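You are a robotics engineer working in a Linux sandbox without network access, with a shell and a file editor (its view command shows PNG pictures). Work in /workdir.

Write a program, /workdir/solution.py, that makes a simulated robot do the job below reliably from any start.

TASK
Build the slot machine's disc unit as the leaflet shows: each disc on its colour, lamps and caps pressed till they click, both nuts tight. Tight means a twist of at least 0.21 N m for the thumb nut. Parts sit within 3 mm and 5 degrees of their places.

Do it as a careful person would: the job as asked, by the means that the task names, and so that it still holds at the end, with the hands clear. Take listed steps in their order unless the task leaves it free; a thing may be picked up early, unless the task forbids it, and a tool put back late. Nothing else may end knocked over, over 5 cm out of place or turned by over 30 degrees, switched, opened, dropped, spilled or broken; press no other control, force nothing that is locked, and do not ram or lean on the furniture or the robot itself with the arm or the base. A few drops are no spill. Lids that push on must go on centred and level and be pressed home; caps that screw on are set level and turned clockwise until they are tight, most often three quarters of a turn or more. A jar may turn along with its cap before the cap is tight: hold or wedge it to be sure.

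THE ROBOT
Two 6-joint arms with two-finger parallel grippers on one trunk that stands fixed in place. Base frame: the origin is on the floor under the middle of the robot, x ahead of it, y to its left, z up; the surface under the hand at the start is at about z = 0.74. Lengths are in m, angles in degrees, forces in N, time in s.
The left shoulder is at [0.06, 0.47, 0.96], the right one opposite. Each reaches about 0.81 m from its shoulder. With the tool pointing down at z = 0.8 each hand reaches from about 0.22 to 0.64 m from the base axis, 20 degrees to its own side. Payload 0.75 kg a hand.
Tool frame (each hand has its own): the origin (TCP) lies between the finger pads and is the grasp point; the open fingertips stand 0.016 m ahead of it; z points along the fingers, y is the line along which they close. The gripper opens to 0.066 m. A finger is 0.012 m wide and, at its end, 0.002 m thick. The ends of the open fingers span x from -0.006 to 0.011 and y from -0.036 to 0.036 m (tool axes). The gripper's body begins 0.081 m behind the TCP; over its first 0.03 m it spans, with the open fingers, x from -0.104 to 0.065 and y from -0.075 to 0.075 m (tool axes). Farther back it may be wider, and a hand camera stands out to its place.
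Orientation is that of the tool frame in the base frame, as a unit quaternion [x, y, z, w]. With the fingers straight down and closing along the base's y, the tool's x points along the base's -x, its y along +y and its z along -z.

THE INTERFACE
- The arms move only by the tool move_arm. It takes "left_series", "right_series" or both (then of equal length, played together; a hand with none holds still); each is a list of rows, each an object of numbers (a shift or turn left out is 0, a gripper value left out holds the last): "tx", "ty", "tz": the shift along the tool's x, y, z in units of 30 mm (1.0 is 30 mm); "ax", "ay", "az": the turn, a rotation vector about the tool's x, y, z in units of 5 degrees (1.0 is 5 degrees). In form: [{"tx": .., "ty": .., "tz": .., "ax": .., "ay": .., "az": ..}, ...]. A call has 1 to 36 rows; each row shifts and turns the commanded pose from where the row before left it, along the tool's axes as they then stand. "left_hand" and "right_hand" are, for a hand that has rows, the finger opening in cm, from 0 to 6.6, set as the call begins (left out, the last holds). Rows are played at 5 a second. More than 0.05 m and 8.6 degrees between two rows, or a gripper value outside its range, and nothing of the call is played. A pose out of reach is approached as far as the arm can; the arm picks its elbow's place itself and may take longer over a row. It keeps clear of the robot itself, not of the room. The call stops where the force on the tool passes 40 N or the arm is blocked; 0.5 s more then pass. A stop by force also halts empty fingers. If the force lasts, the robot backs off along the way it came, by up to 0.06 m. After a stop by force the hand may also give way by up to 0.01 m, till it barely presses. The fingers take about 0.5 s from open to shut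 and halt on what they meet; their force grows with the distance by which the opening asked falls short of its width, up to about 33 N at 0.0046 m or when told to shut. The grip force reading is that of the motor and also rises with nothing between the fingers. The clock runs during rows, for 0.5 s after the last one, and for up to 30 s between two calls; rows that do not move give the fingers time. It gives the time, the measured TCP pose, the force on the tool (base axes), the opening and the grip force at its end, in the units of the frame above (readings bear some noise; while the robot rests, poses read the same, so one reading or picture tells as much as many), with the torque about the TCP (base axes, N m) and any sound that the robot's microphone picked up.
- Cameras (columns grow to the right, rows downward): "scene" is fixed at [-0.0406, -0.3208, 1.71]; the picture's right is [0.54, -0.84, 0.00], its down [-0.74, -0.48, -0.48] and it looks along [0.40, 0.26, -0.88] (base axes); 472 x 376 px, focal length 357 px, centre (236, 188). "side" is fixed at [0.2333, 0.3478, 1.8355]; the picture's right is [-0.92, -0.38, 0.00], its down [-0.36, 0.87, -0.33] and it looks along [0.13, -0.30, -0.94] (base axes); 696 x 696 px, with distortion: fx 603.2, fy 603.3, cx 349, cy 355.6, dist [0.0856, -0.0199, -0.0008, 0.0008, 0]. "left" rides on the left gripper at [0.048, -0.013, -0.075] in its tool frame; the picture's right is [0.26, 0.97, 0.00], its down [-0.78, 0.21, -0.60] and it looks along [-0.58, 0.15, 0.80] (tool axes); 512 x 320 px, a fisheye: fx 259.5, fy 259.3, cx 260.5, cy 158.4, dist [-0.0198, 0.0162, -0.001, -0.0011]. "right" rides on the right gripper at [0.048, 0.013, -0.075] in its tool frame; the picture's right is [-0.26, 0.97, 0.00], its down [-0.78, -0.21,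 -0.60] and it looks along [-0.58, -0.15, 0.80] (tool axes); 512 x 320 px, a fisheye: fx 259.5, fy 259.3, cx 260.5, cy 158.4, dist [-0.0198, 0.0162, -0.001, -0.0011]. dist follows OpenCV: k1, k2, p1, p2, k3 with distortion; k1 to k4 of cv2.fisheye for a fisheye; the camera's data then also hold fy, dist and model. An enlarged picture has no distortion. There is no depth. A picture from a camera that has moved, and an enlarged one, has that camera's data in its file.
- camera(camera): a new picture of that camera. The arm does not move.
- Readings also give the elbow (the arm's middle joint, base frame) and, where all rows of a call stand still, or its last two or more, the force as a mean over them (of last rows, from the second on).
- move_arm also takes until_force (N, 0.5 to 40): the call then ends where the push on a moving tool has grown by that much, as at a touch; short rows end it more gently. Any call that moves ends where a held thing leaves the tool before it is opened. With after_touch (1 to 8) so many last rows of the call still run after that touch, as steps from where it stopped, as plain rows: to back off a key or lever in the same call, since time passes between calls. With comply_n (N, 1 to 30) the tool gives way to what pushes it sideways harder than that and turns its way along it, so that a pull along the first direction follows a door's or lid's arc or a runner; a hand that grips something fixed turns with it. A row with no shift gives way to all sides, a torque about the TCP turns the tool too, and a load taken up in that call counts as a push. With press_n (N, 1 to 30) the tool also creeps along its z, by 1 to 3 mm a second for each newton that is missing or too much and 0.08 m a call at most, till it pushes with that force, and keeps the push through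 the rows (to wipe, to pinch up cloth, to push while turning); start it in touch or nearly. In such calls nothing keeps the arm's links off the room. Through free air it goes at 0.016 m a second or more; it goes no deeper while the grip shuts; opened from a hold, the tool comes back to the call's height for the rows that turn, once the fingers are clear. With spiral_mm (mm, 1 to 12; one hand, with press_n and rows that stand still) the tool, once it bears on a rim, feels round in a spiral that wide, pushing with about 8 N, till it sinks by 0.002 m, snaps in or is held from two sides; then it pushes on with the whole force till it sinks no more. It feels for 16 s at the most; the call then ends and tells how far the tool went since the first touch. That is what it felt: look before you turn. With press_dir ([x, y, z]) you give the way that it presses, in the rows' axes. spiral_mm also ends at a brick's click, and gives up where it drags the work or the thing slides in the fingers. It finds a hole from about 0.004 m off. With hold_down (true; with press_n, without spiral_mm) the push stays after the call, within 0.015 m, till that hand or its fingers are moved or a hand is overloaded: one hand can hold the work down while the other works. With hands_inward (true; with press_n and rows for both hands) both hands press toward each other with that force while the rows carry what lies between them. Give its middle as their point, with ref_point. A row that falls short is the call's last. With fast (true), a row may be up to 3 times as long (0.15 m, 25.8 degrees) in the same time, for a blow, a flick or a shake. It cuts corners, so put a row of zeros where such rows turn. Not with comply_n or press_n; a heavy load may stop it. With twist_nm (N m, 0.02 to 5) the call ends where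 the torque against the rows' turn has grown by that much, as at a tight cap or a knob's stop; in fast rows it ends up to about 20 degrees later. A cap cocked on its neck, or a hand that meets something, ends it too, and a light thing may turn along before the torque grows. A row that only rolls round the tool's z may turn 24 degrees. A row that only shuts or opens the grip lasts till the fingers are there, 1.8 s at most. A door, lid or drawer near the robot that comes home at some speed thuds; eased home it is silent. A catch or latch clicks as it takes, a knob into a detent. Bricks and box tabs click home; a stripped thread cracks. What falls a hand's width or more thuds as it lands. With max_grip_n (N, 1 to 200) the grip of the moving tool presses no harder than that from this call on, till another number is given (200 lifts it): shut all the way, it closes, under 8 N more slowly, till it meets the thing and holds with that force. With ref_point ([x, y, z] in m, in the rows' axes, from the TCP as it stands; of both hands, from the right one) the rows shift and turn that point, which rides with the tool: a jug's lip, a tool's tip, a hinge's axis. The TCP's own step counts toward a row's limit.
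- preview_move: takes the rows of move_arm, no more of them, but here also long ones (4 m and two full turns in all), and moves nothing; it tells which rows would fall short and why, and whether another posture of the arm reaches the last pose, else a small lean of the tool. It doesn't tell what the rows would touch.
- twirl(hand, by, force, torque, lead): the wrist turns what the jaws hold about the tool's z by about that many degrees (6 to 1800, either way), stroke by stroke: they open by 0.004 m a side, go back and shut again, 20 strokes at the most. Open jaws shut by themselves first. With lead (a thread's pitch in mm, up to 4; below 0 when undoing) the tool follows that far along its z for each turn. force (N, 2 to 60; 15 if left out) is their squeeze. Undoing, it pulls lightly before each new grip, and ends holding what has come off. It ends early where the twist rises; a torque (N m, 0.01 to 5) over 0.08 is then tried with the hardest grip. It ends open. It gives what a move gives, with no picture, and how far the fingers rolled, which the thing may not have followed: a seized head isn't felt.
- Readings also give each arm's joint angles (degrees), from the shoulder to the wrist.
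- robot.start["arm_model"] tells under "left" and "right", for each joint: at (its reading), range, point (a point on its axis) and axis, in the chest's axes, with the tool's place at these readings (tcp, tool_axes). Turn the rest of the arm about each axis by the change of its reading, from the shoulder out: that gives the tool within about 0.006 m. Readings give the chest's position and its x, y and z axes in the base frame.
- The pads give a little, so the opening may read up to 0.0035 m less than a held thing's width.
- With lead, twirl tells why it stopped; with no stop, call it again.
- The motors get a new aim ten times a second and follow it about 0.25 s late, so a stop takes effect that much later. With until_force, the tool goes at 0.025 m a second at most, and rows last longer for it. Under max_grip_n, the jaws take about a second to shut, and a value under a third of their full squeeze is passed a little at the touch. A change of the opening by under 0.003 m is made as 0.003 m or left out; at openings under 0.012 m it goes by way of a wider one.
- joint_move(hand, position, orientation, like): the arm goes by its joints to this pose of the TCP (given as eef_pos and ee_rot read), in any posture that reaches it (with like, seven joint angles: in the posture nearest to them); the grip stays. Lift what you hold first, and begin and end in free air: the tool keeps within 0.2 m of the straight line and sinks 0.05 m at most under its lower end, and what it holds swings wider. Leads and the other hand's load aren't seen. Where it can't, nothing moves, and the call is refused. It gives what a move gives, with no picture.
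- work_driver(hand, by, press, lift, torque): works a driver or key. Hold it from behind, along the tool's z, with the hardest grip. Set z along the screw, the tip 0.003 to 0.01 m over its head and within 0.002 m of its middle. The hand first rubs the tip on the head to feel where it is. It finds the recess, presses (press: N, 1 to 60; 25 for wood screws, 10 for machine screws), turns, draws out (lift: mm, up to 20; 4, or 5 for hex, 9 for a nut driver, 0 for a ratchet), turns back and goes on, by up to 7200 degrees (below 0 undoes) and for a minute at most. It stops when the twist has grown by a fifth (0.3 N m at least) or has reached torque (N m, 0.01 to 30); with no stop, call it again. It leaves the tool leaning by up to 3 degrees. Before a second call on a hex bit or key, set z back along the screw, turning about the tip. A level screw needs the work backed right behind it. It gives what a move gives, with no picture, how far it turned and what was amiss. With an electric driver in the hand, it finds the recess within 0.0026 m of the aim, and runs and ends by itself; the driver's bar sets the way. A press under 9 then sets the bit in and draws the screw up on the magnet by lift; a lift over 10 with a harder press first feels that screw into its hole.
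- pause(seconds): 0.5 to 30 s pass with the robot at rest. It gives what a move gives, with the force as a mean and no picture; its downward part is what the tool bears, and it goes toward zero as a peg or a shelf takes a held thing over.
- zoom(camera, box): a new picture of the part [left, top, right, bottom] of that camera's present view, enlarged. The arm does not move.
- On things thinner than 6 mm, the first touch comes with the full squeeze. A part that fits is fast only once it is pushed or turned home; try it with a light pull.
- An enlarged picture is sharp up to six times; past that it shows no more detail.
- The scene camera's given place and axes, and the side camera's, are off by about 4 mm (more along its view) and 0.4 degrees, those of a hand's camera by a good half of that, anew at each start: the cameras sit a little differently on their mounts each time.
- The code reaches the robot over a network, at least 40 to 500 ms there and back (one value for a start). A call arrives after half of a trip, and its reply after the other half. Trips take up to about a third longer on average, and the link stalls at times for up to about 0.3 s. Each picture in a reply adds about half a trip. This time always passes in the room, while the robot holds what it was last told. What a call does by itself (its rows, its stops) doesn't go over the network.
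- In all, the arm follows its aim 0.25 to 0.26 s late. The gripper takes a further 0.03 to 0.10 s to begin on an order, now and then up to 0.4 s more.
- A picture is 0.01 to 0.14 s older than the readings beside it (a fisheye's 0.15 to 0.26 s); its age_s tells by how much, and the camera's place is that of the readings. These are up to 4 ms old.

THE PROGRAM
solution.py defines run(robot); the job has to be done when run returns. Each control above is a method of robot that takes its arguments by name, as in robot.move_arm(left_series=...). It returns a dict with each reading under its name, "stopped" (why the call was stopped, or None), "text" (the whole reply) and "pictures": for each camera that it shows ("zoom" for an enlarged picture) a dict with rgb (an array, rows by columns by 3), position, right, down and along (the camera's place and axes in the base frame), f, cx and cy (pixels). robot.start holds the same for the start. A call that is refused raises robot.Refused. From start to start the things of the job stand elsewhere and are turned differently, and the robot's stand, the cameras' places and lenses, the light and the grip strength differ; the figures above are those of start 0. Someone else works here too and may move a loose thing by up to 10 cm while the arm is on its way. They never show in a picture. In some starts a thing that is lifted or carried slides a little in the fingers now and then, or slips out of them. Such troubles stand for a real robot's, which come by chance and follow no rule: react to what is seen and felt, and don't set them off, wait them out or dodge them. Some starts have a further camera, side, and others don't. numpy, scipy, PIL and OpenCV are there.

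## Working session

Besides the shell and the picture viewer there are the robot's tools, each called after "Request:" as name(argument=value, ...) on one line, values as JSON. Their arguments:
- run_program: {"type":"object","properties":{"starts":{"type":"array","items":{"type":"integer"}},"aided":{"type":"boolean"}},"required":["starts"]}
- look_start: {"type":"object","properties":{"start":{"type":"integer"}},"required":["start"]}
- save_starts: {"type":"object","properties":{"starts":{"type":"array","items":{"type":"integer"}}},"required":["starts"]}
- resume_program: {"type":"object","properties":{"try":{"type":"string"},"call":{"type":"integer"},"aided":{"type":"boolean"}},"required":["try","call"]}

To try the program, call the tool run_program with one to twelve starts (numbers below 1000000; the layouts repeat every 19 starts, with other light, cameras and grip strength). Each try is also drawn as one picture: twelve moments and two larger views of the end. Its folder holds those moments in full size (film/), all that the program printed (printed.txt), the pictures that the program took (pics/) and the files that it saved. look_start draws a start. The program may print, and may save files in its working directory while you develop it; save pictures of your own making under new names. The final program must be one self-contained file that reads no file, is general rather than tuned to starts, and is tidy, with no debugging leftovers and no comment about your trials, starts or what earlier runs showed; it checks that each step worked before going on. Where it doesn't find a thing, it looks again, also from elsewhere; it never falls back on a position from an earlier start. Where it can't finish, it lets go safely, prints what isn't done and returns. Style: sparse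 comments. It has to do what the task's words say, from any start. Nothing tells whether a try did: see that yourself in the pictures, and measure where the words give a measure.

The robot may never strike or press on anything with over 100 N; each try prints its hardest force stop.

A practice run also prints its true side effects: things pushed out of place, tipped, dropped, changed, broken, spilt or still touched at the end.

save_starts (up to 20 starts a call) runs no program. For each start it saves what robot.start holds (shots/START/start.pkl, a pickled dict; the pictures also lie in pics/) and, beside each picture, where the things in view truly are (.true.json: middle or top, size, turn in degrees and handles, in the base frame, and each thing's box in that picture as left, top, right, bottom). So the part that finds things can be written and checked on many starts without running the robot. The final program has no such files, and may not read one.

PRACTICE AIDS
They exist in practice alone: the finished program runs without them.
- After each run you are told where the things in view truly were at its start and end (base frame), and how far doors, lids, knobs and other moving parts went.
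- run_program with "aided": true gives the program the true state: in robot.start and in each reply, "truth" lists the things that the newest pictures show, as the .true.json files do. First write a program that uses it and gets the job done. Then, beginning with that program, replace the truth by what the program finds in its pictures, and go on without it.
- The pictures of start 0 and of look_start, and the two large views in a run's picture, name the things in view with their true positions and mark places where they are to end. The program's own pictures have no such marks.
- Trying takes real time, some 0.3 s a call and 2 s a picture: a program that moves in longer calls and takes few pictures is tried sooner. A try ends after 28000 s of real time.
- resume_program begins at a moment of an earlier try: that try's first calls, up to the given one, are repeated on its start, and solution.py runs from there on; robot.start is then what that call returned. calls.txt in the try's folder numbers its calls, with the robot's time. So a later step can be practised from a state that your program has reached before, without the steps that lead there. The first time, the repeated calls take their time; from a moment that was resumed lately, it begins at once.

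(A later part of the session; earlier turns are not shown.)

```bash
cd /workdir && cat src/5_find.py src/6_plan.py src/dev.py
```

```text
# ---------------------------------------------------------------- finding things

COLOURS = 'red', 'green', 'blue'
HUES = {'red': (0, 14), 'spacer': (25, 12), 'nut': (49, 13), 'green': (130, 40), 'blue': (224, 20)}
LOOKOUTS = ((.3, .36, -15), (.27, .08, -15), (.42, .38, 0), (.24, .46, -20), (.42, .2, 0), (.24, .26, -20),
            (.42, .54, 0))


def coloured(rgb, name):
    hue, saturation, value = cv2.split(cv2.cvtColor(rgb / 255, cv2.COLOR_RGB2HSV))
    if name == 'lamp':
        return (saturation < .3) & (value > .5)
    if name == 'cap':
        return (saturation < .4) & (value < .55)
    middle, width = HUES[name]
    return (saturation > .3) & (np.abs((hue - middle + 180) % 360 - 180) < width)


def share_coloured(view, points, name):
    uv = view.pixels(points)[None]
    return (coloured(view.sample(uv), name) & view.inside(uv)).mean()


def likely_poses(view, kind):
    """Lays the picture flat at the height of a kind's rim, and seeks that outline in it."""
    cell = .003 if kind.radius > .03 else .0015
    X, Y = np.meshgrid(np.arange(.15, .85, cell), np.arange(-.7, .7, cell))
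    uv = view.pixels(np.dstack([X, Y, 0 * X + kind.ground + kind.rim]))
    flat = view.sample(uv)
    A, B = (g * view.inside(uv) for g in grain(flat))
    oblong = kind in (CHASSIS, BAR)
    shape = kind.shape if oblong else Shape().circle(0, 0, kind.rim / MM, kind.radius / MM)
    P, D = (np.vstack(v) for v in zip(*[c[:2] for c in shape.curves if abs(c[0][0, 2] - kind.rim) < .002]))
    half = int(kind.radius / cell) + 3
    score, yaws = np.zeros(X.shape, np.float32), np.zeros(X.shape)
    for yaw in np.arange(0, {CHASSIS: 360, BAR: 180}.get(kind, 1), 2) * DEG:
        i, j = np.rint(P @ rz(yaw).T / cell + half).astype(int).T[:2]
        kernels = np.zeros((2, 2 * half + 1, 2 * half + 1), np.float32)
        angle = 2 * (heading(D.T) + yaw) + np.pi
        kernels[:, j, i] = np.cos(angle), np.sin(angle)
        here = (cv2.filter2D(A, -1, kernels[0]) + cv2.filter2D(B, -1, kernels[1])) / (kernels ** 2).sum()
        yaws[here > score] = yaw
        score = np.maximum(score, here)
    if not oblong:
        tinted = np.any([coloured(flat, name) for name in (COLOURS if kind is DISC else [kind.name])], 0)
        score *= np.sqrt(cv2.GaussianBlur(tinted.astype(np.float32), (0, 0), .4 * kind.radius / cell))
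    for _ in range(kind.count + 2):
        at = np.unravel_index(score.argmax(), X.shape)
        if score[at] < {CHASSIS: .25, BAR: .45, DISC: .4}.get(kind, .55):
            break
        yield pose(rz(yaws[at]), (X[at], Y[at], kind.ground))
        score[np.hypot(X - X[at], Y - Y[at]) < min(2 * kind.radius, .06)] = 0


class Finder:
    """Seeks the things whose places aren't known, from one viewpoint after another."""

    def __init__(self, world, arms):
        self.world, self.arms = world, arms
        self.cameras = [Camera(world, name) for name in ('scene', 'side') if name in world.robot.start['pictures']]
        self.missing = [Thing(world, kind, colour=COLOURS[i] if kind is DISC else None)
                        for kind in (CHASSIS, BAR, DISC, LAMP, CAP, SPACER, NUT) for i in range(kind.count)]
        self.newly_lost = []

    def lose(self, thing):
        if thing in self.world.things:
            self.world.things.remove(thing)
            self.missing.append(thing)
            self.newly_lost.append(thing)

    def recover(self):
        wanted, self.newly_lost = [thing for thing in self.newly_lost if thing in self.missing], []
        if wanted:
            self.seek(wanted)

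    def fixed_views(self):
        for arm in self.arms:
            arm.retire()
        for camera, y in product(self.cameras, (0, -.36, .36)):
            yield camera.look_at(np.array([.44, y, TRAY_Z]), .32)

    def hand_views(self, lookouts):
        for (x, y, tilt), arm in product(lookouts, self.arms):
            arm.other.retire()
            arm.travel(tool_at(np.array([x, y * arm.sign, .98]), 0, tilt * DEG), opening=WIDE)
            yield arm.picture()

    def seek(self, wanted):
        near, far = self.hand_views(LOOKOUTS[:3]), self.fixed_views()
        views = chain(*((far, near) if wanted[0].kind is CHASSIS else (near, far)), self.hand_views(LOOKOUTS[3:]))
        for view in views:
            for kind in dict.fromkeys(thing.kind for thing in wanted if thing in self.missing):
                self.scan(view, kind)
            if not set(wanted) & set(self.missing):
                break

    def scan(self, view, kind):
        for T in likely_poses(view, kind):
            wanted = {thing.colour: thing for thing in self.missing if thing.kind is kind}
            top = apply(T, ring(min(kind.radius, .05), kind.rim))
            hidden = view.camera.hides(apply(inv(view.pose()), top)).mean() > .3
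            if wanted and not hidden and not self.taken(T, kind):
                close = view.camera.look_at(top.mean(0), kind.radius + .025)
                any(self.confirm(close, thing, T) for thing in wanted.values())

    def taken(self, T, kind):
        return any(thing.distance(T[None, :3, 3]) < .7 * min(kind.radius, .02) for thing in self.world.things
                   if thing.kind not in (BAR, REST) and not thing.parent)

    def confirm(self, view, thing, T):
        kind = thing.kind
        oblong = kind in (CHASSIS, BAR)
        thing.reset(T, sigmas((20, 20, .3 if kind.radius > .03 else 3), (.1, .1, 2 if oblong else .01)))
        fit = self.world.match(view, thing)
        if fit.score < .65 or fit.count < (150 if oblong else 16) or norm(fit.x[:3]) > .02:
            return False
        T = view.pose() @ fit.M
        top = apply(T, ring(.75 * min(kind.radius, .012), kind.height))
        if self.taken(T, kind) or not oblong and share_coloured(view, top, thing.colour or kind.name) < .4:
            return False
        self.world.accept(fit)
        self.missing.remove(thing)
        self.world.things.append(thing)
        return True


# ---------------------------------------------------------------- choosing grips

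TILTS = np.arange(-35, 46, 5) * DEG
HAND_OVER = 16


def strain(arm, T):
    """How awkward a pose is for the arm."""
    stretch = arm.stretch(T)
    if stretch > .592:
        return np.inf
    q = arm.solve(T)
    if (q < LOWEST).any() or (q > HIGHEST).any():
        return np.inf
    excess = (stretch - .54) / .015, (.25 - stretch) / .02, (35 - q[4] / DEG) / 8, (np.pi - lean(T)) / (20 * DEG)
    return (np.maximum(excess, 0) ** 2).sum()


def crowding(arm, T, opening, but):
    """How near the opened hand comes to anything."""
    points = apply(T, hand_points(opening))
    gap = min(arm.world.room(points + UP * .004, but), points[:, 2].min() - TABLE_Z + .004)
    return (max(.008 - gap, 0) / .0018) ** 2 if gap > .001 else np.inf


def blindness(arm, T, part, foot):
    """How much of the part other things hide from the hand's camera."""
    eye, rim = apply(T, arm.seat[:3, 3]), foot + ring(part.kind.radius, part.kind.rim, 12)
    return 10 * sum(thing.hides(eye, rim).mean() for thing in arm.world.near(foot, part))


def best_yaw(arm, part, foot, tilt, spare=.018):
    """Cost and yaw of the best grip with that tilt on a part that stands at foot."""
    point, bearing = foot + UP * part.kind.hold, arm.bearing(foot)
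    best = np.inf, bearing
    for cost, yaw in sorted((strain(arm, tool_at(point, bearing + a, tilt)) + a * a, bearing + a)
                            for a in np.arange(-105, 106, 15) * DEG):
        if cost < best[0]:
            T = tool_at(point, yaw, tilt)
            cost += crowding(arm, T, part.kind.width + spare, part) + blindness(arm, T, part, foot)
            best = min(best, (cost, yaw))
    return best


def best_span(arm, foot, tilt):
    """Cost and half angle of the best stroke with that tilt on a nut."""
    return min((max(strain(arm, tool_at(foot + UP * NUT.hold, arm.bearing(foot) + a, tilt)) for a in (-span, 0, span))
                + 12 / span + abs(tilt) / DEG / 2, span) for span in np.array([150, 90, 60, 40]) * DEG)


def grip_costs(arms, cost):
    return {(arm, tilt): cost(arm, tilt)[0] for arm, tilt in product(arms, TILTS)}


def best_grip(take, give):
    grip = min(take, key=lambda key: take[key] + give[key])
    return SimpleNamespace(cost=take[grip] + give[grip], arm=grip[0], tilt=grip[1], shelf=None)


def route(arms, parts, give, shelves=None):
    """The best part to take, and its grip; it goes by way of a shelf where no one grip serves."""
    def costs_at(part, foot):
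        return grip_costs(arms, lambda arm, tilt: best_yaw(arm, part, foot, tilt))

    takes = {part: costs_at(part, part.place()) for part in parts}
    plans = [(part, best_grip(take, give)) for part, take in takes.items()]
    if shelves and min(plan.cost for _, plan in plans) > HAND_OVER:
        for shelf in shelves(parts[0].kind):
            there = costs_at(parts[0], shelf)
            for part, take in takes.items():
                plan = best_grip(take, there)
                plan.cost, plan.shelf = plan.cost + HAND_OVER + best_grip(there, give).cost, shelf
                plans.append((part, plan))
    part, plan = min(plans, key=lambda item: item[1].cost)
    if plan.cost == np.inf:
        raise Failed(f'no grip brings the {part} to its place')
    return part, plan




import pickle, time, traceback, io, zlib, base64, builtins
np.set_printoptions(precision=1, suppress=True, linewidth=200)
U = np.array([1e3] * 3 + [57.3] * 3)
DEV = SimpleNamespace(n=0, t=0, calls=[], truth=None, depth=0, checks={})
TRUE_NAMES = {'chassis': 'disc chassis', 'bar': 'window bar', 'disc': 'fruit disc', 'lamp': 'lamp', 'cap': 'hub cap', 'spacer': 'spacer', 'nut': 'thumb nut'}
TRUE_MID = {'chassis': .009, 'bar': .003, 'disc': .015, 'lamp': .009, 'cap': .008, 'spacer': .014, 'nut': .0073}
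class Spy:
    def __init__(s, robot): s.r = robot; s.start = robot.start; s.Refused = robot.Refused
    def __getattr__(s, name):
        def call(**k):
            DEV.n += 1
            try: r = getattr(s.r, name)(**k)
            except s.Refused as e: log('REFUSED', name, e); raise
            if r.get('truth'): DEV.truth = r['truth']
            DEV.t = r.get('t', DEV.t)
            odd = {a: b for a, b in r.items() if b and a not in ('text', 't', 'pictures', 'truth', 'taken') and not a.startswith(('left_', 'right_', 'chest')) and 'joints allow' not in a and 'times; it has' not in a and 'stops so far' not in a}
            if odd: log('ODD', name, odd)
            if 'out of reach' in r['text']: log('ODD out of reach')
            if name != 'zoom': DEV.calls.append((DEV.n, name, k, {a: b for a, b in r.items() if a not in ('pictures', 'text', 'truth')}))
            return r
        return call
def log(*a):
    with open('log.txt', 'a') as f: builtins.print('#%d t%.0f' % (DEV.n, DEV.t), ' ' * DEV.depth, *a, file=f)
def print(*a):
    log('PRINT', *a); builtins.print('#%d' % DEV.n, *a)
def off_truth(thing, T):
    name = thing.kind.name
    things = DEV.truth['things'] if isinstance(DEV.truth, dict) else DEV.truth
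    c = [t for t in things or [] if t['name'] == TRUE_NAMES.get(name)]
    if not c: return ''
    mid = apply(T, (0, 0, TRUE_MID[name]))
    t = min(c, key=lambda t: norm(mid - t['centre']))
    return 'err %s z %.3f tilt %.1f/%s' % ((mid - t['centre']) * 1e3, t['centre'][2], lean(T) / DEG, t.get('tilt'))
_match = World.match
def match(self, view, thing, doubt=None, blocked=True):
    f = _match(self, view, thing, doubt, blocked)
    if f.count:
        log('fit', thing, '%.2f n%d s%.1f' % (f.score, f.count, f.surprise), f.x * U, off_truth(thing, view.pose() @ f.M))
        if not hasattr(view, 'drawn'): view.drawn = np.ascontiguousarray((255 * (view.rgb[..., ::-1] / 255.) ** .8).astype(np.uint8))
        for p, g in zip(f.uv, f.good): cv2.circle(view.drawn, tuple(int(v) for v in np.rint(p.clip(-999, 999) * 8)), 4, (0, 255, 0) if g else (0, 0, 255), -1, cv2.LINE_AA, 3)
        cv2.imwrite('v%04d.jpg' % view.n, view.drawn)
    elif f.total or thing.parent is None or isinstance(thing.parent, Arm): log('fit', thing, 'nothing', f.total)
    return f
World.match = match
_view = View.__init__
def view_init(self, *a):
    _view(self, *a); self.n = DEV.n
    if DEV.n: cv2.imwrite('v%04d.jpg' % self.n, self.rgb[..., ::-1])
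View.__init__ = view_init
_approach = approach
def approach(goals, *a, **k):
    n = DEV.n; ok = _approach(goals, *a, **k)
    log('approach', (DEV.n - n) // 3, ok, *[(apply(arm.pose(), p) - apply(T, p)) * 1e3 for arm, (T, p) in goals.items()])
    return ok
def show(a):
    if isinstance(a, Arm): return a.name
    if isinstance(a, float): return '%.3g' % a
    if isinstance(a, np.ndarray): return str(a * 1e3) if a.ndim == 1 else 'T'
    if callable(a) or isinstance(a, dict): return '.'
    return str(a).replace('mm along the chassis', '')
def state(job):
    return ' '.join('%s w%.1f g%.0f F%s Mz%.2f h%.1f' % (arm.name[0], arm['grip_width'] * 1e3, arm['grasp_force'], arm['force'], arm.twist(), job.height(arm.load.place())) for arm in job.arms if arm.load)
def traced(name):
    f = getattr(Job, name)
    def g(self, *a, **k):
        log('>' + name, *map(show, a)); DEV.depth += 1
        try: r = f(self, *a, **k)
        finally: DEV.depth -= 1
        log('<' + name, '' if r is None else show(r), state(self))
        return r
    setattr(Job, name, g)
for _n in 'survey calibrate mount pick close_on set_down thread lower press push_home see_seated carry_bar thread_bar wind tighten regrip let_go stand_up shift_bar grasp_bar'.split():
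    if hasattr(Job, _n): traced(_n)
_bear = Arm.bear
def bear(self, force):
    z = self.pose()[:3, 3]; r = _bear(self, force); log('bear %.0f' % force, self['force'], (self.pose()[:3, 3] - z) * 1e3); return r
Arm.bear = bear
class Saver(pickle.Pickler):
    def persistent_id(s, o):
        if isinstance(o, Spy): return 'robot'
        if isinstance(o, Kind) and o.name.upper() in globals(): return o.name.upper()
        if isinstance(o, type) and globals().get(o.__name__) is o: return o.__name__
        if isinstance(o, np.ndarray) and o.ndim == 3: return 'none'
class Loader(pickle.Unpickler):
    def persistent_load(s, i): return DEV.robot if i == 'robot' else None if i == 'none' else globals()[i]
_attempt = Job.attempt
def attempt(self, step, *a):
    if a:
        i = self.seats.index(a[0])
        b = io.BytesIO(); Saver(b).dump(self); DEV.checks[i] = (DEV.n, zlib.compress(b.getvalue())); log('CHECK seat', i, 'call', DEV.n)
        if i >= globals().get('STOP_AT', 99): return False
    return _attempt(self, step, *a)
Job.attempt = attempt
_run = run
def run(robot):
    t = time.process_time(); DEV.robot = Spy(robot)
    try:
        if 'RESUME' in globals():
            i, DEV.n, blob = RESUME[min(RESUME, key=lambda t: abs(t - robot.start['t']))]
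            job = Loader(io.BytesIO(zlib.decompress(base64.b64decode(blob)))).load()
            job.world.reading = robot.start if 'left_eef_pos' in robot.start else job.world.reading
            if 'resumed' in globals(): return resumed(job, i)
            left = job.seats[i:]
            while left and job.attempt(job.mount, left[0]): left.pop(0)
            job.free_hands(); print('left', len(left))
        else: _run(DEV.robot)
    except Exception: print(traceback.format_exc()); raise
    finally:
        pickle.dump(DEV.calls, open('calls.pkl', 'wb')); pickle.dump(DEV.checks, open('checks.pkl', 'wb')); log('cpu', time.process_time() - t)
```

```bash
cd /workdir && sed -n 1,330p src/7_job.py
```

```text
# ---------------------------------------------------------------- the job

BAR_SEAT, BAR_GRIP_X, BAR_OPENING, PITCH = 28.9, .176, .045, 1.25 * MM
IN_HAND, SLID = sigmas(.7, (1.5, 1.5, 0)), sigmas(3, (8, 8, 0))
NUDGED, PUSHED = sigmas((.5, .5, 0), (0, 0, .1)), sigmas((5, 5, 0), (0, 0, 1.5))
# Twists in N m beyond the wrist's own friction.
TWIST_BITES, TWIST_ENOUGH, TWIST_WANTED = .14, .22, .32


class Seat:
    """Where a part belongs: over a peg at x, y that ends at top, with its foot at z (mm on the chassis)."""

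    def __init__(self, kind, x, y, top, z):
        self.kind, self.x, self.y, self.top, self.z = kind, x, y, top, z
        self.part = self.colour = None
        self.clicks_before, self.idle_twists = 0, []

    def __str__(self):
        return f'the {self.kind.name} at {self.x:+} mm along the chassis'


class Job:
    def __init__(self, robot):
        self.world = World(robot)
        self.arms = left, right = Arm(self.world, 'left'), Arm(self.world, 'right')
        left.other, right.other = right, left
        self.finder = Finder(self.world, self.arms)
        self.chassis, self.bar = self.finder.missing[:2]
        self.rest = Thing(self.world, REST)
        self.troubles = Failed, robot.Refused
        self.vacated, self.doubts = [], []
        self.seats = [Seat(kind, x, y, top, z) for kind, xs, y, top, z in (
            (LAMP, AXLE_X, PIN_Y, PIN_TOP, 2.2), (DISC, AXLE_X, AXLE_Y, AXLE_TOP, 11.3),
            (CAP, AXLE_X, AXLE_Y, AXLE_TOP, 40.8), (SPACER, (-STUD_X, STUD_X), PIN_Y, STUD_TOP, .7),
            (BAR, [0], PIN_Y, STUD_TOP, BAR_SEAT), (NUT, (-STUD_X, STUD_X), PIN_Y, STUD_TOP, 35.1)) for x in xs]

    def attempt(self, step, *arguments):
        for _ in range(5):
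            try:
                step(*arguments)
                return True
            except self.troubles as trouble:
                print('Trouble:', trouble)
                self.free_hands()
        return False

    def free_hands(self):
        for arm in self.arms:
            with suppress(*self.troubles):
                if arm.load and arm.holds() and arm.load not in self.mounted():
                    arm.lift(.04)
                    self.set_down(arm, min(self.shelves(arm.load.kind),
                                           key=lambda spot: best_yaw(arm, arm.load, spot, arm.tilt)[0]))
            with suppress(*self.troubles):
                if arm.load:
                    if arm.load not in self.mounted():
                        self.finder.lose(arm.load)
                    self.let_go(arm)
                arm.trail *= 0
                arm.retire()

    def mounted(self):
        return [seat.part for seat in self.seats]

    # ------------------------------------------------------------ looking

    def survey(self):
        for arm in self.arms:
            arm.jump(arm.solve(arm.home))
        self.need([self.chassis])
        votes = sum(self.calibrate(arm) for arm in self.arms)
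        order = max(permutations(range(3)), key=lambda p: votes[range(3), p].sum())
        if np.median(votes[range(3), order]) < .3:
            self.finder.lose(self.chassis)
            raise Failed('the colours round the axles are unclear')
        for seat, i in zip([seat for seat in self.seats if seat.kind is DISC], order):
            seat.colour = COLOURS[i]
        self.finder.seek(list(self.finder.missing))
        self.need([self.bar])
        self.rest.reset(self.bar.pose(), sigmas(1, .1))
        self.world.things.append(self.rest)

    def calibrate(self, arm):
        """Learns the arm's errors from its fingers and the chassis; gives the colours seen at the axles."""
        arm.other.retire()
        for opening in (.03, WIDE):
            arm.grip(opening)
            arm.fingers.kind.shape = finger_shape(arm['grip_width'])
            self.world.see(arm.zoom((256, 120), 200), arm.fingers, blocked=False)
        side = arm.sign * np.sign(self.chassis.pose()[1, 0])
        votes = []
        for x, spin, tilt in ((130, 0, .15), (110, .7, .3), (60, .3, .25), (140, -.3, .1)):
            point = self.point(side * x, 0, 98 if votes else 148) - (.02, 0, 0)
            arm.travel(arm.in_reach(tool_at(point, arm.bearing(point), tilt) @ pose(rz(spin * arm.sign)), .575))
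            view = arm.glance()
            if any(self.see_shifted(view, shift) for shift in (0, -110, 110)):
                votes.append([[share_coloured(view, self.point(x, AXLE_Y, 1) + ring(.0115, 0), colour)
                               for colour in COLOURS] for x in AXLE_X])
            if len(votes) == 2:
                return np.sum(votes, 0)
        self.finder.lose(self.chassis)
        raise Failed(f'the {arm.name} camera does not make out the chassis')

    def see_shifted(self, view, shift):
        """From afar, a half-hidden chassis fits about as well one axle farther along."""
        before = self.chassis.T
        self.chassis.T = before @ pose(p=(shift * MM, 0, 0))
        found = self.world.see(view, self.chassis, score=.78, count=150)
        if not found:
            self.chassis.T = before
        return found

    def need(self, things):
        """Those of the things whose places are known, after a search if there are none."""
        if not set(things) & set(self.world.things):
            self.finder.seek(things)
        found = [thing for thing in things if thing in self.world.things]
        if not found:
            raise Failed(f'no {things[0]} is to be seen')
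        return found

    def point(self, x, y, z):
        return apply(self.chassis.pose(), np.array([x, y, z]) * MM)

    def height(self, point):
        return apply(inv(self.chassis.pose()), point)[2] / MM

    def see_loose(self, view, part, doubt=NUDGED, may_hide=False):
        found = self.world.see(view, part, doubt, PUSHED)
        if not found and part.kind is BAR:
            found = self.world.see(view.camera.picture(), part, doubt)
        if not (found or found is None and may_hide):
            self.finder.lose(part)
            raise Failed(f'the {part} is not where it was')

    def see_load(self, arm, side=None):
        part = arm.load
        view = arm.glance(side or {DISC: 320, BAR: 260}.get(part.kind, 220))
        spin = sigmas(0, (0, 0, part.kind is BAR))
        if not arm.holds() or self.world.see(view, part, IN_HAND + spin, SLID + spin) is False:
            raise Failed(f'the {part} has slipped')
        return view

    def see_chassis(self, view):
        """Fits the chassis and the large parts on it; false if none of them is found."""
        see = self.world.see
        found = [see(view, self.chassis, NUDGED, score=.55) or see(view, self.chassis, PUSHED, score=.75, count=80)]
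        for part in self.world.all(DISC) + self.world.all(BAR):
            if part.parent is self.chassis:
                found.append(see(view, part, sigmas(.15, (.2, .2, 0)) if part.kind is DISC else None, count=50))
        return any(found)

    def see_seated(self, arm, seat):
        """Checks that the part is on its peg; gives how high it stands over its seat (mm)."""
        part, home = seat.part, np.array([seat.x, seat.y, seat.z])
        for spin in (None, .5, -.5):
            if spin:
                over = self.point(seat.x, seat.y, AXLE_TOP + 25)
                arm.travel(arm.in_reach(tool_at(over, arm.bearing(over) + spin, .3)), opening=WIDE)
            view = arm.glance(320 if spin or seat.kind is DISC else 220)
            self.see_chassis(view)
            for doubt in (IN_HAND / 2, SLID):
                fit = self.world.match(view, part, doubt)
                if sound(fit) and norm((apply(part.local(), fit.x[:3]) / MM - home)[:2]) < 4:
                    self.world.accept(fit)
                    if self.height(part.place()) < seat.top - 1:
                        return self.height(part.place()) - seat.z
        seat.part = None
        self.finder.lose(part)
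        raise Failed(f'{seat} is not on its peg')

    # ------------------------------------------------------------ one part, one hand

    def shelves(self, kind):
        """Free level spots on which a part can change hands."""
        spots = list(self.vacated)
        if self.bar in self.world.things and not self.bar.parent:
            spots += [apply(self.bar.pose(), (x, 0, BAR.height)) for x in (-.15, -.07, -.04, .04, .07, .15)]
        for x in np.linspace(-.1, .1, 5):
            near = apply(self.rest.pose(), (x, 0, 0))
            far = apply(self.chassis.pose(), apply(inv(self.chassis.pose()), near).clip((-.2, -.065, 0), (.2, .065, 0)))
            spots.append(np.r_[(.55 * near + .45 * far)[:2], TABLE_Z])
        rim = ring(kind.radius, .012)
        spots = [spot for spot in spots if self.world.room(spot + rim) > .011 and STAND.distance(spot + rim) > .02]
        if not spots:
            raise Failed(f'there is no room to set a {kind.name} down')
        return spots

    def fetch(self, seat):
        """Gets a fitting part into a hand that can bring it to the seat."""
        parts = self.need([thing for thing in self.world.things + self.finder.missing
                           if (thing.kind, thing.colour) == (seat.kind, seat.colour) and thing not in self.mounted()])
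        foot = self.point(seat.x, seat.y, seat.z)
        give = grip_costs(self.arms, lambda arm, tilt: best_span(arm, foot, tilt) if seat.kind is NUT
                          else best_yaw(arm, parts[0], foot, tilt, .012))
        part, plan = route(self.arms, parts, give, self.shelves)
        if plan.shelf is not None:
            self.pick(plan.arm, part, plan.tilt)
            self.set_down(plan.arm, plan.shelf)
            part, plan = route(self.arms, [part], give)
        self.pick(plan.arm, part, plan.tilt)
        return plan.arm

    def pick(self, arm, part, tilt):
        kind, yaw = part.kind, best_yaw(arm, part, part.place(), tilt)[1]
        pad = AXIS_PAD if kind is NUT and tilt == 0 else PAD

        def grip():
            return tool_at(part.place() + UP * kind.hold, yaw, tilt, pad)

        arm.other.retire()
        arm.travel(arm.in_reach(raised(grip(), .04)), opening=kind.width + .018)
        self.see_loose(arm.look_at(part.place(), kind.radius + .025), part)
        for _ in range(3):
            approach({arm: (raised(grip(), .0005), pad)}, kind.height - kind.hold + .008, .0012, 3)
            arm.relax()
            self.see_loose(arm.look_at(part.place() + UP * kind.hold, kind.radius + .02), part)
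            if arm.miss(grip(), pad) < .0028:
                break
        else:
            raise Failed(f'the hand does not get to the {part}')
        if part.place()[2] < REST_Z:
            self.vacated.append(part.place())
        self.close_on(arm, part)
        arm.tilt = tilt
        arm.lift(.025)
        if not arm.holds():
            raise Failed(f'the {part} has slipped')

    def close_on(self, arm, part, force=200):
        arm.grip(0, 8, 6)
        arm.grip(0, force, 3)
        arm.load = part
        part.attach(arm, IN_HAND)
        if not arm.holds():
            raise Failed(f'the fingers missed the {part}')

    def let_go(self, arm):
        part, arm.load = arm.load, None
        part.attach(None, IN_HAND)
        arm.relax()
        arm.grip(part.kind.width + .012)

    def carrying(self, arm, foot, yaw):
        """The tool pose that has the load upright at foot, and that foot in the tool."""
        held = arm.load.local()
        R = tool_at(foot, yaw, arm.tilt)[:3, :3]
        R = swing(R @ held[:3, 2], self.chassis.pose()[:3, 2]) @ R
        return pose(R, foot - R @ held[:3, 3]), held[:3, 3]

    def set_down(self, arm, spot):
        part = arm.load
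        yaw = best_yaw(arm, part, spot, arm.tilt)[1]
        on_bar = spot[2] > REST_Z
        local = apply(inv(self.bar.pose()), spot)
        arm.travel(arm.in_reach(self.carrying(arm, spot + UP * .025, yaw)[0]))
        view = self.see_load(arm, 320)
        if on_bar:
            self.see_loose(view, self.bar, may_hide=True)
            spot = apply(self.bar.pose(), local)
        approach({arm: self.carrying(arm, spot + UP * .003, yaw)}, .01, .002, 2)
        self.see_load(arm)
        sink({arm: part.place()[2] - spot[2] + .002})
        self.let_go(arm)
        part.reset(pose(p=(*part.place()[:2], spot[2])), sigmas(1, (.2, .2, .01)))
        arm.lift(.04)

    def thread(self, arm, seat):
        """Lowers the load over the seat's peg, as far as a light push takes it."""
        part, foot = arm.load, self.point(seat.x, seat.y, seat.z)
        yaw = arm.bearing(foot) + .6 if seat.kind is NUT else best_yaw(arm, part, foot, arm.tilt, .012)[1]
        # The camera is least sure along its line of sight, so each blocked try moves the aim that way.
        aside = [rz(yaw)[:, 0] * by * MM for by in (-.2, -.8, .4, -1.3, .9, -.5, .1, -1, .6)]

        def goal(z):
            return self.carrying(arm, self.point(seat.x, seat.y, z) + aside[0], yaw)

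        arm.travel(arm.in_reach(goal(AXLE_TOP + 16)[0]))
        if not (self.see_chassis(self.see_load(arm, 320)) or self.see_chassis(arm.picture())):
            self.finder.lose(self.chassis)
            raise Failed('the chassis is not where it was')
        for i in range(8):
            approach({arm: goal(seat.top + 2)}, .01, .0005, 4)
            self.see_chassis(self.see_load(arm))
            if arm.miss(*goal(seat.top + 2)) < .0008 + .0002 * i:
                sink({arm: (self.height(part.place()) - seat.top + 4) * MM})
                if self.height(part.place()) < seat.top - 2:
                    break
                aside.pop(0)
        else:
            raise Failed(f'{seat} does not go over its peg')
        self.lower({arm: part.place()}, seat.top - 4 if seat.kind is NUT else seat.z)

    def lower(self, feet, z):
        depths = {arm: (self.height(foot) - z + 1.5) * MM for arm, foot in feet.items()}
        n = int(max(depths.values()) / .013) + 1
        for _ in range(n):
            sink({arm: depth / n for arm, depth in depths.items()})

    def press(self, arm, seat, forces):
        for force in forces:
            if self.clicked(seat) or not arm.bear(force):
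                break

    def clicked(self, seat):
        return self.world.clicks > seat.clicks_before

    def leave(self, arm, seat):
        seat.part = arm.load
        z = np.clip(self.height(seat.part.place()), seat.z, seat.top)
        self.let_go(arm)
        seat.part.reset(pose(p=np.array([seat.x, seat.y, z]) * MM), sigmas((.3, .3, 1.2), .3), self.chassis)
        self.world.loosen(self.chassis.slots, NUDGED)

    def push_home(self, arm, seat):
        """Presses on top of the part with the shut fingertips."""
        part = seat.part
        top = part.place() + UP * part.kind.height
        costs = grip_costs([arm], lambda arm, tilt: best_yaw(arm, part, top, tilt))
        _, tilt = min(costs, key=costs.get)
        tip = np.array([3.5 + np.clip(tilt / DEG / 2, -4.5, 4.5), 0, 16]) * MM
        yaw = best_yaw(arm, part, top, tilt)[1]
        arm.travel(tool_at(top + UP * .015, yaw, tilt, tip))
        self.see_seated(arm, seat)
        arm.grip(0 if seat.kind in (LAMP, CAP) else .012)
        top = self.point(seat.x, seat.y, self.height(part.place())) + UP * part.kind.height
        approach({arm: (tool_at(top + UP * .003, yaw, tilt, tip), tip)}, .008, .0007, 4)
        sink({arm: .004})
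        self.press(arm, seat, (12, 17, 21, 25, 28, 31))
        arm.relax()
```

```bash
cd /workdir && sed -n 330,600p src/7_job.py
```

```text
        arm.relax()
        arm.lift(.02)
        arm.grip(part.kind.width + .012)

    def revisit(self, seat):
        over = self.point(seat.x, seat.y, seat.z) + UP * (seat.kind.height + .025)
        arm = min(self.arms, key=lambda arm: norm(over - arm.shoulder))
        arm.other.retire()
        arm.travel(min((tool_at(over, arm.bearing(over), tilt) for tilt in TILTS), key=lambda T: strain(arm, T)),
                   opening=seat.kind.width + .012)
        return arm

    def mount(self, seat):
        self.finder.recover()
        self.need([self.chassis])
        if seat.kind is BAR:
            return self.mount_bar(seat)
        if seat.kind is NUT:
            return self.mount_nut(seat)
        snaps = seat.kind in (LAMP, CAP)
        if seat.part:
            arm = self.revisit(seat)
        else:
            arm, seat.clicks_before = self.fetch(seat), self.world.clicks
            self.thread(arm, seat)
            if snaps or self.height(arm.load.place()) > seat.z + 1.5:
                self.press(arm, seat, (8, .55 * arm['grasp_force']))
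            self.leave(arm, seat)
            arm.lift(.03)
        proud = self.see_seated(arm, seat)
        for _ in range(2):
            if proud > 2.8 or snaps and not self.clicked(seat):
                self.push_home(arm, seat)
                proud = self.see_seated(arm, seat)
        if proud > 2.8:
            raise Failed(f'{seat} is not home')
        if snaps and not self.clicked(seat):
            self.doubts.append(f'{seat} was not heard to click')

    # ------------------------------------------------------------ the bar, with both hands

    def bar_on_studs(self, z, flip):
        return self.chassis.pose() @ pose(rz(flip), np.array([0, PIN_Y, z]) * MM)

    def bar_grip(self, arm, along, places, most_roll):
        """The tool's pose on the bar that suits all its places; the hand leans where it lacks room."""
        end = self.bar_end(arm)
        point, grips = np.array([end * along, 0, BAR.hold]), []
        for tilt, roll in product(np.arange(-10, 31, 10) * DEG, np.arange(-most_roll, most_roll + 1, 3) * DEG):
            G = about(point, turn((roll, 0, 0))) @ tool_at(point, np.pi * (end > 0), tilt, PAD - UP * abs(roll) * .005)
            grips.append((sum(strain(arm, B @ G) + crowding(arm, B @ G, BAR_OPENING, self.bar) + 10 * roll ** 2
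                              for B in places), G))
        return min(grips, key=lambda grip: grip[0])

    def bar_end(self, arm):
        return arm.sign * np.sign(self.bar.pose()[1, 0])

    def grasp_bar(self, grips):
        bar = self.bar
        if any(cost == np.inf for cost, _ in grips.values()):
            raise Failed('there is no grip on the bar')
        for arm, (_, G) in grips.items():
            arm.travel(arm.in_reach(raised(bar.pose() @ G, .04)), opening=BAR_OPENING)
            self.see_loose(arm.glance(), bar, PUSHED / 2)
        for arm, (_, G) in grips.items():
            approach({arm: (raised(bar.pose() @ G, .012), PAD)}, .01, .001, 4)
            self.see_loose(arm.glance(), bar)
            sink({arm: (arm.pose() - bar.pose() @ G)[2, 3]})
            arm.relax()
        for force, rest in ((8, 6), (200, 3)):
            play({arm: [] for arm in grips}, rest, max_grip_n=force, **{arm.name + '_hand': 0 for arm in grips})

    def release_bar(self, arms):
        for arm in arms:
            arm.load = None
            arm.relax()
        play({arm: [] for arm in arms}, 4, **{arm.name + '_hand': BAR_OPENING * 100 for arm in arms})
        for arm in arms:
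            arm.lift(.04)

    def shift_bar(self):
        """Moves the bar out on its rest, where the robot's stand leaves too little room for the hands."""
        grips = {arm: self.bar_grip(arm, 0, [self.bar.pose()], 24) for arm in self.arms}
        arm = min(grips, key=lambda arm: grips[arm][0])
        arm.other.retire()
        self.grasp_bar({arm: grips[arm]})
        rest = self.rest.pose()
        shift = pose(p=(apply(rest, (0, .024 * np.sign(rest[0, 1]), 0)) - self.bar.place()) * (1, 1, 0))
        arm.go(*[blend(arm.pose(), shift @ arm.pose(), share) for share in np.linspace(.1, 1, 6)])
        self.bar.reset(shift @ self.bar.pose(), sigmas((2, 2, .5), (.2, .2, 1)))
        self.release_bar([arm])
        self.see_loose(arm.glance(320), self.bar)
        arm.retire()

    def mount_bar(self, seat):
        bar, = self.need([self.bar])
        flip = np.pi * (bar.pose()[:3, 0] @ self.chassis.pose()[:3, 0] < 0)
        holes = {arm: np.array([self.bar_end(arm) * STUD_X * MM, 0, 0]) for arm in self.arms}

        def grips():
            return {arm: self.bar_grip(arm, BAR_GRIP_X, (bar.pose(), self.bar_on_studs(BAR_SEAT, flip)), 15)
                    for arm in self.arms}

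        if not bar.parent and min(apply(bar.pose(), hole)[0] for hole in holes.values()) < STAND_X + .052:
            self.shift_bar()
        self.grasp_bar(grips())
        origin = bar.pose()
        for arm in self.arms:
            arm.load = Thing(self.world, BAR)
            arm.load.reset(inv(arm.pose()) @ origin, sigmas(.7, 1), arm)
        self.world.things.remove(bar)
        try:
            self.thread_bar(origin, holes, flip)
            bar.reset(inv(self.chassis.pose()) @ self.bar_on_studs(BAR_SEAT, flip), sigmas(1, .3), self.chassis)
        except self.troubles:
            if all(arm.holds() for arm in self.arms):
                self.carry_bar(self.arms[0].load.pose(), origin)
            raise
        finally:
            self.world.things.append(bar)
            self.release_bar(self.arms)
        for arm in self.arms:
            view = arm.glance()
            self.see_loose(view, bar)
            self.see_chassis(view)
        if max(norm(apply(bar.pose() - self.bar_on_studs(BAR_SEAT, flip), hole)) for hole in holes.values()) > .0025:
            raise Failed('the bar does not lie on the spacers')
        seat.part = bar

    def carry_bar(self, start, goal):
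        high = [raised(B, .857 - B[2, 3]) for B in (start, goal)]
        way = [blend(start, high[0], .3), *[blend(*high, share) for share in np.linspace(0, 1, 9)], goal]
        play({arm: arm.path([B @ inv(arm.load.local()) for B in way]) for arm in self.arms})

    def see_held_bar(self):
        found = []
        for arm in self.arms:
            view = self.see_load(arm)
            self.world.things.append(arm.load)
            found.append(self.see_chassis(view))
            self.world.things.pop()
        return any(found)

    def thread_bar(self, origin, holes, flip):
        def feet():
            return {arm: apply(arm.load.pose(), hole) for arm, hole in holes.items()}

        def goals():
            return {arm: (self.bar_on_studs(STUD_TOP + 2.5, flip) @ inv(arm.load.local()),
                          apply(arm.load.local(), hole)) for arm, hole in holes.items()}

        def gets_to(z):
            for arm, foot in feet().items():
                sink({arm: (self.height(foot) - z) * MM})
            return max(map(self.height, feet().values())) < z + 2

        def ease(by):
            """Slides the holes toward the middle of the studs, on whose shoulders they have caught."""
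            self.see_held_bar()
            aims = {}
            for arm, hole in holes.items():
                miss = apply(self.bar_on_studs(0, flip) - arm.load.pose(), hole) * (1, 1, 0)
                aims[arm] = arm.path([pose(p=miss / max(norm(miss), MM) * by) @ arm.pose()]) + arm.pushing(2.5)
            play(aims)
            for arm in self.arms:
                arm.bear(4.5)
            return max(map(self.height, feet().values())) < STUD_SHOULDER - 1

        if not all(arm.holds() for arm in self.arms):
            raise Failed('the fingers missed the bar')
        self.carry_bar(origin, self.bar_on_studs(66, flip))
        if not self.see_held_bar():
            self.finder.lose(self.chassis)
            raise Failed('the chassis is not where it was')
        for i in range(6):
            for arm in self.arms:
                arm.jump(arm.aim)
            approach(goals(), .01, .0007, 3)
            self.see_held_bar()
            if all(arm.miss(*goal) < .001 + .0003 * i for arm, goal in goals().items()):
                if gets_to(STUD_TOP - 4) and gets_to(STUD_SHOULDER + 2.5) and (
                        gets_to(STUD_SHOULDER - 3) or any(ease(by * MM) for by in (2, 3, 3, 4, 5))):
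                    return self.lower(feet(), BAR_SEAT)
                play({arm: arm.path([raised(arm.pose(), (STUD_TOP + 6 - self.height(foot)) * MM)])
                      for arm, foot in feet().items()})
        raise Failed('the bar does not go over the studs')

    # ------------------------------------------------------------ the nuts

    def mount_nut(self, seat):
        foot = self.point(seat.x, seat.y, seat.z)
        costs = grip_costs(self.arms, lambda arm, tilt: best_span(arm, foot, tilt))
        arm, tilt = min(costs, key=costs.get)
        span, resists = best_span(arm, foot, tilt)[1], False
        if seat.part:
            arm.other.retire()
            arm.travel(arm.in_reach(tool_at(foot + UP * .045, arm.bearing(foot), tilt)), opening=NUT.width + .012)
        else:
            arm = self.fetch(seat)
            self.thread(arm, seat)
            self.wind(arm, seat, .6 + best_span(arm, foot, arm.tilt)[1])
        heights = [self.see_seated(arm, seat)]
        while heights[-1] > (1.2 if resists else .4):
            if len(heights) > 4 and heights[-1] > heights[-5] - .4:
                raise Failed(f'{seat} does not run down')
            by = min(2 * span, heights[-1] * MM / PITCH * 2 * np.pi)
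            self.regrip(arm, seat.part, by / 2, tilt, AXIS_PAD, 20)
            resists = not self.wind(arm, seat, by)
            heights.append(self.see_seated(arm, seat))
        self.tighten(arm, seat, tilt, min(span, 60 * DEG))

    def regrip(self, arm, nut, back, tilt, pad, force):
        G = tool_at(nut.place() + UP * NUT.hold, arm.bearing(nut.place()) + back, tilt, pad)
        arm.jump(arm.lead(arm.solve(raised(arm.pose(), .016)), -WAY))
        approach({arm: (G, pad)}, .012, .0008, 4)
        arm.relax()
        self.close_on(arm, nut, force)

    def screwing(self, arm, angles):
        """The commands that turn the held nut clockwise by these angles."""
        T, axis = arm.pose(), arm.load.place()
        return [arm.aim - arm.joints() + arm.solve(raised(about(axis, rz(-a)) @ T, -a / 2 / np.pi * PITCH))
                for a in angles]

    def wind(self, arm, seat, by):
        """One stroke; false if the nut resists."""
        commands = self.screwing(arm, np.linspace(0, by, int(by / (7.5 * DEG)) + 2)[1:])
        for half in np.array_split(commands, 2):
            free = play({arm: half}, 0, twist_nm=TWIST_BITES)
            if not free:
                break
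            seat.idle_twists.append(arm.twist())
        self.leave(arm, seat)
        return free

    def tighten(self, arm, seat, tilt, span):
        """Turns in small steps till the twist is high enough, with a new grip when the pads slip."""
        idle, most, bites = np.median(seat.idle_twists or TWIST_BITES), 0, 0
        for _ in range(10):
            self.regrip(arm, seat.part, span - bites * 8 * DEG, tilt, PAD, 200)
            twists, biting = [0], 0
            for q in self.screwing(arm, np.arange(3 * DEG, 2 * span - bites * 8 * DEG, 3 * DEG)):
                arm.jump(q)
                twists.append(arm.twist() - idle)
                felt = np.mean(twists[-2:])
                most = max(most, felt)
                biting += biting > 0 or felt > TWIST_BITES
                if biting > 4 or most > TWIST_WANTED or not arm.holds():
                    break
            bites += biting > 0
            self.leave(arm, seat)
            proud = self.see_seated(arm, seat)
            if most > TWIST_WANTED or bites >= (4 if most > TWIST_ENOUGH else 6):
                break
        arm.lift(.03)
        if proud > 1.2:
            raise Failed(f'{seat} binds before it is down')
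        if most < TWIST_ENOUGH:
            self.doubts.append(f'{seat} took only {most:.2f} N m')


def run(robot):
    job = Job(robot)
    left = list(job.seats)
    if job.attempt(job.survey):
        while left and job.attempt(job.mount, left[0]):
            left.pop(0)
    job.free_hands()
    left += job.doubts
    print('Not done: ' + '; '.join(map(str, left)) if left else 'The disc unit is built.')
```

```bash
cd /workdir && cat tools/x_drop.py tools/shots.py; cat /tmp/t1.py; cat /tmp/t2.py; cat tools/ed.py tools/v.py tools/l.sh tools/troubles.sh build.sh; nproc
```

```text
def _run(robot):
    job = Job(robot); w = job.world
    job.attempt(job.survey)
    rng = np.random.default_rng(int(abs(robot.start['pictures']['scene']['position'][0]) * 1e6))
    for part in w.all(DISC)[:1] + w.all(NUT) + w.all(SPACER) + w.all(CAP) + w.all(LAMP):
        try:
            costs = grip_costs(job.arms, lambda arm, tilt: best_yaw(arm, part, part.place(), tilt))
            arm, tilt = min(costs, key=costs.get)
            job.pick(arm, part, tilt)
            here = part.place(); there = job.point(rng.choice([-110, 0, 110]), -31, 0)
            spot = here + (there - here) * rng.uniform(.2, .8)
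            T = arm.in_reach(tool_at(spot, arm.bearing(spot), tilt), .57)
            T = arm.in_reach(raised(T, arm.clear_height(T) + .005 - T[2, 3]), .57) @ move(np.r_[0, 0, 0, rng.uniform(-.3, .3, 2), 0])
            arm.travel(T); arm.grip(.05); arm.load = None; part.attach(None, IN_HAND); job.finder.lose(part)
            log('DROP', part, part.place() * 1e3)
        except job.troubles as e:
            print('Trouble', e); job.finder.lose(part)
            for arm in job.arms: arm.load = None
    shots = []
    def keep(tag, view, truth=None):
        d = dict(vars(view)); d.pop('image'); d['camera'] = view.camera.name; d['rgb'] = cv2.imencode('.png', view.rgb)[1].ravel()
        shots.append((tag, d, {k: v for k, v in w.reading.items() if k not in ('pictures', 'truth')}, truth or DEV.truth))
    seen = {}
    for tag, views in (('far', job.finder.fixed_views()), ('near', job.finder.hand_views(LOOKOUTS[:5]))):
        for view in views:
            keep(tag, view)
            for t in DEV.truth['things'] if isinstance(DEV.truth, dict) else DEV.truth: seen[t['name'], *np.round(t['centre'], 2)] = t
    for t in seen.values():
        if t['name'] in ('lamp', 'hub cap', 'spacer', 'thumb nut', 'fruit disc'):
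            log('LIES', t['name'], t['centre'], t['tilt'], t['yaw'])
            p = np.array(t['centre'])
            if p[2] < .73 or p[0] < .2 or t['name'] == 'fruit disc' and not t['tilt']: continue
            arm = min(job.arms, key=lambda arm: norm(p - arm.shoulder))
            with suppress(*job.troubles):
                arm.other.retire()
                for z, spin in ((.96, 0), (.86, .7)):
                    arm.travel(arm.in_reach(tool_at(np.r_[p[:2], z], arm.bearing(p) + spin, 0), .57), opening=WIDE)
                    keep('close', arm.look_at(p, .075 if t['name'] == 'fruit disc' else .035), t)
    b = io.BytesIO(); Saver(b).dump(job); DEV.checks[0] = (DEV.n, zlib.compress(b.getvalue())); log('CHECK seat 0 call', DEV.n)
    pickle.dump(shots, open('shots.pkl', 'wb'))
import sys,pickle,io,zlib,os; sys.path[:0]=['/workdir/tools','/workdir']; os.chdir('/tmp')
from common import grid
import solution as S
from solution import *
class Fake:
    class Refused(Exception): pass
class L(Loader):
    def find_class(s,m,n): return Fake.Refused if n=='Refused' else getattr(S,n) if hasattr(S,n) and isinstance(getattr(S,n),type) and 'numpy' not in m else super().find_class(m,n)
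def load(run):
    DEV.robot=Fake()
    job=L(io.BytesIO(zlib.decompress(pickle.load(open(f'/workdir/runs/{run}/checks.pkl','rb'))[0][1]))).load()
    cams={c.name:c for c in job.finder.cameras+list(job.arms)}; out=[]
    for tag,d,reading,truth in pickle.load(open(f'/workdir/runs/{run}/shots.pkl','rb')):
        v=View.__new__(View); vars(v).update(d); v.camera=cams[d['camera']]; v.rgb=cv2.imdecode(d['rgb'],1); v.image=cv2.GaussianBlur(v.rgb.astype(np.float32),(0,0),.7)
        v.tag,v.reading,v.truth=tag,reading,truth; out.append(v)
    return job,out
RUNS=['028_start%d'%s for s in (232,234,237,238,244,245)]
import sys; sys.path.insert(0,'/workdir/tools')
from shots import *
from builtins import print
from multiprocessing import Pool
KINDS={'fruit disc':DISC,'lamp':LAMP,'hub cap':CAP,'spacer':SPACER,'thumb nut':NUT}
ATT=[np.eye(3),ry(np.pi)]+[rz(a*DEG)@ry(np.pi/2) for a in range(0,360,30)]
def one(r):
    job,vs=load(r); out=[]; ims=[]; rng=np.random.default_rng(1)
    for v in [v for v in vs if v.tag=='close']:
        job.world.reading=v.reading; k=KINDS[v.truth['name']]; c=np.array(v.truth['centre']); e=v.pose()[:3,3]
        c0=c+rng.normal(0,.002,3)
        if e[2]>.99: c0=e+(c0-e)*(e[2]-.758)/(e[2]-c0[2])
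        t=time.time()
        fits=[fit_outline(v,k.shape,inv(v.pose())@pose(R,c0-R[:,2]*k.height/2),spread(15,(15,15,.01)),job.world.blocker(v),110) for R in ATT]
        fits=sorted([f for f in fits if f.count],key=lambda f:-f.score)
        if not fits: out.append('%s none'%k.name); continue
        f=fits[0]; T=v.pose()@f.M
        rival=[g for g in fits if (abs if k is SPACER else float)(g.M[:3,2]@f.M[:3,2])<.5][0]
        out.append('%-6s %3d/%3d %.2f n%3d vs %.2f n%3d dz%+3.0f %s'%(k.name,lean(T)/DEG,v.truth['tilt'],f.score,f.count,rival.score,rival.count,(apply(T,(0,0,k.height/2))-c)[2]*1e3,'!' if abs(lean(T)/DEG-v.truth['tilt'])>12 else ' '))
    return out
for o in Pool(5).map(one,[r for r in RUNS if '244' not in r]):
    for a,b in zip(o[::2],o[1::2]): print(a,'|',b[7:])
import sys; sys.path.insert(0,'/workdir/tools')
from shots import *
from builtins import print
from multiprocessing import Pool
from scipy.optimize import minimize
np.set_printoptions(precision=2)
ATT=[np.eye(3),ry(np.pi)]+[rz(a*DEG)@ry(np.pi/2) for a in range(0,360,15)]
def tube(r,wall,tr,top,b): return Shape().circle(0, 0, 0, b).circle(0, 0, 0, r).rod(0, 0, r, 0, wall).circle(0, 0, top, tr)
def lamp(wall,tr,top,ar,apex): return domed_shape((7.5,wall,0),(tr,top,1),(ar,apex,0))
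def cap(wall,ar,apex): return domed_shape((8.47,wall,1),(ar,apex,0))
JOBS={'lamp':(LAMP,lamp,[14,6,16.8,3,18]),'hub cap':(CAP,cap,[14.05,4.5,16])}
def one(name):
    k,make,p0=JOBS[name]; data=[]
    for r in RUNS:
        if '244' in r: continue
        job,vs=load(r)
        for v in vs:
            if v.tag!='close' or v.truth['name']!=name or v.truth['tilt'] not in (0,180,86,87,88,90,91) or k is NUT and v.truth['tilt']==0: continue
            c=np.array(v.truth['centre'])
            fits=[fit_outline(v,k.shape,inv(v.pose())@pose(R,c-R[:,2]*k.height/2),spread(3,(5,5,.01)),None,60) for R in ATT if abs(lean(R)/DEG-v.truth['tilt'])<10]
            f=max(fits,key=lambda f:f.score)
            if f.score>.6: data.append((v,f.M))
    def cost(p,draw=None):
        sh=make(*p); tot=[]
        for v,M in data:
            f=fit_outline(v,sh,M,spread(3,(3,3,.01)))
            P,uv,n,t,g=visible_edges(v,sh,f.M,None); m,cl=nearest_edges(v,uv,n,t,3)
            tot.append((np.minimum(abs(m),2)*cl).sum()/cl.sum())
            if draw is not None:
                im=np.ascontiguousarray((255*(v.rgb[...,::-1]/255.)**.7).astype(np.uint8))
                for q,g in zip(f.uv,f.good): cv2.circle(im,tuple(int(a) for a in np.rint(q*8)),4,(0,255,0) if g else (0,0,255),-1,cv2.LINE_AA,3)
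                c=f.uv.mean(0).astype(int).clip(110,400); draw.append(im[c[1]-110:c[1]+110,c[0]-110:c[0]+110])
        return np.mean(tot)
    p0=np.array(p0,float); r=minimize(cost,p0,method='Nelder-Mead',options=dict(initial_simplex=np.vstack([p0,p0+.4*np.eye(len(p0))]),maxfev=110))
    print(name,len(data),cost(p0),r.fun,r.x); d=[]; cost(r.x,d); return d[1::max(1,len(d)//6)][:6] if k is not NUT else d[:4]
cv2.imwrite('/tmp/v.png',grid(sum(Pool(3).map(one,JOBS),[]),6))
def sub(f, *pairs):
    p='/workdir/src/'+f; s=open(p).read()
    for a,b in zip(pairs[::2],pairs[1::2]):
        assert s.count(a)==1,(s.count(a),a)
        s=s.replace(a,b)
    open(p,'w').write(s)
def between(f,a,b,new):
    p='/workdir/src/'+f; s=open(p).read()
    assert s.count(a)==1,(s.count(a),a)
    i=s.index(a); j=s.index(b,i+1) if b else len(s)
    open(p,'w').write(s[:i]+new+s[j:])
import sys; sys.path[:0]=['/workdir/tools']
from common import *
ims=[]
for a in sys.argv[2:]:
    run,ns=a.split(':')
    for n in ns.split(','):
        im=cv2.imread(f'/workdir/runs/{run}/v{int(n):04d}.jpg'); s=int(sys.argv[1])/max(im.shape[:2])
        im=cv2.resize(im,None,fx=s,fy=s,interpolation=cv2.INTER_AREA); cv2.putText(im,run[9:]+':'+n,(4,14),0,.5,(0,255,255),1); ims.append(im)
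cv2.imwrite('/tmp/v.png',grid(ims,min(len(ims),1400//int(sys.argv[1]))))
#!/bin/sh
# l.sh RUN from to
awk -v a=$2 -v b=$3 '{n=substr($1,2)+0} n>=a && n<=b' /workdir/runs/$1/log.txt | grep -v "let_go\|>close_on\|>lower\|<thread \|<pick\|>see_seated\|CHECK\|<mount" | sed 's/  */ /g; s/\[ /[/g' | cut -c1-${4:-130}
#!/bin/sh
for d in "$@"; do grep -v "let_go\|>close_on\|>lower\|<thread \|<pick\|>see_seated\|CHECK\|<mount" /workdir/runs/$d/log.txt | grep -B${B:-2} "Trouble" | sed 's/  */ /g; s/\[ /[/g; s/ mm along the chassis//' | cut -c1-112 | grep -v "^--" | sed "s/^/${d#*start} /" | head -${N:-99}; done
#!/bin/sh
cd /workdir; cat src/[1-9]_*.py "$@" > solution.py; python3 -c "import solution"
2
```

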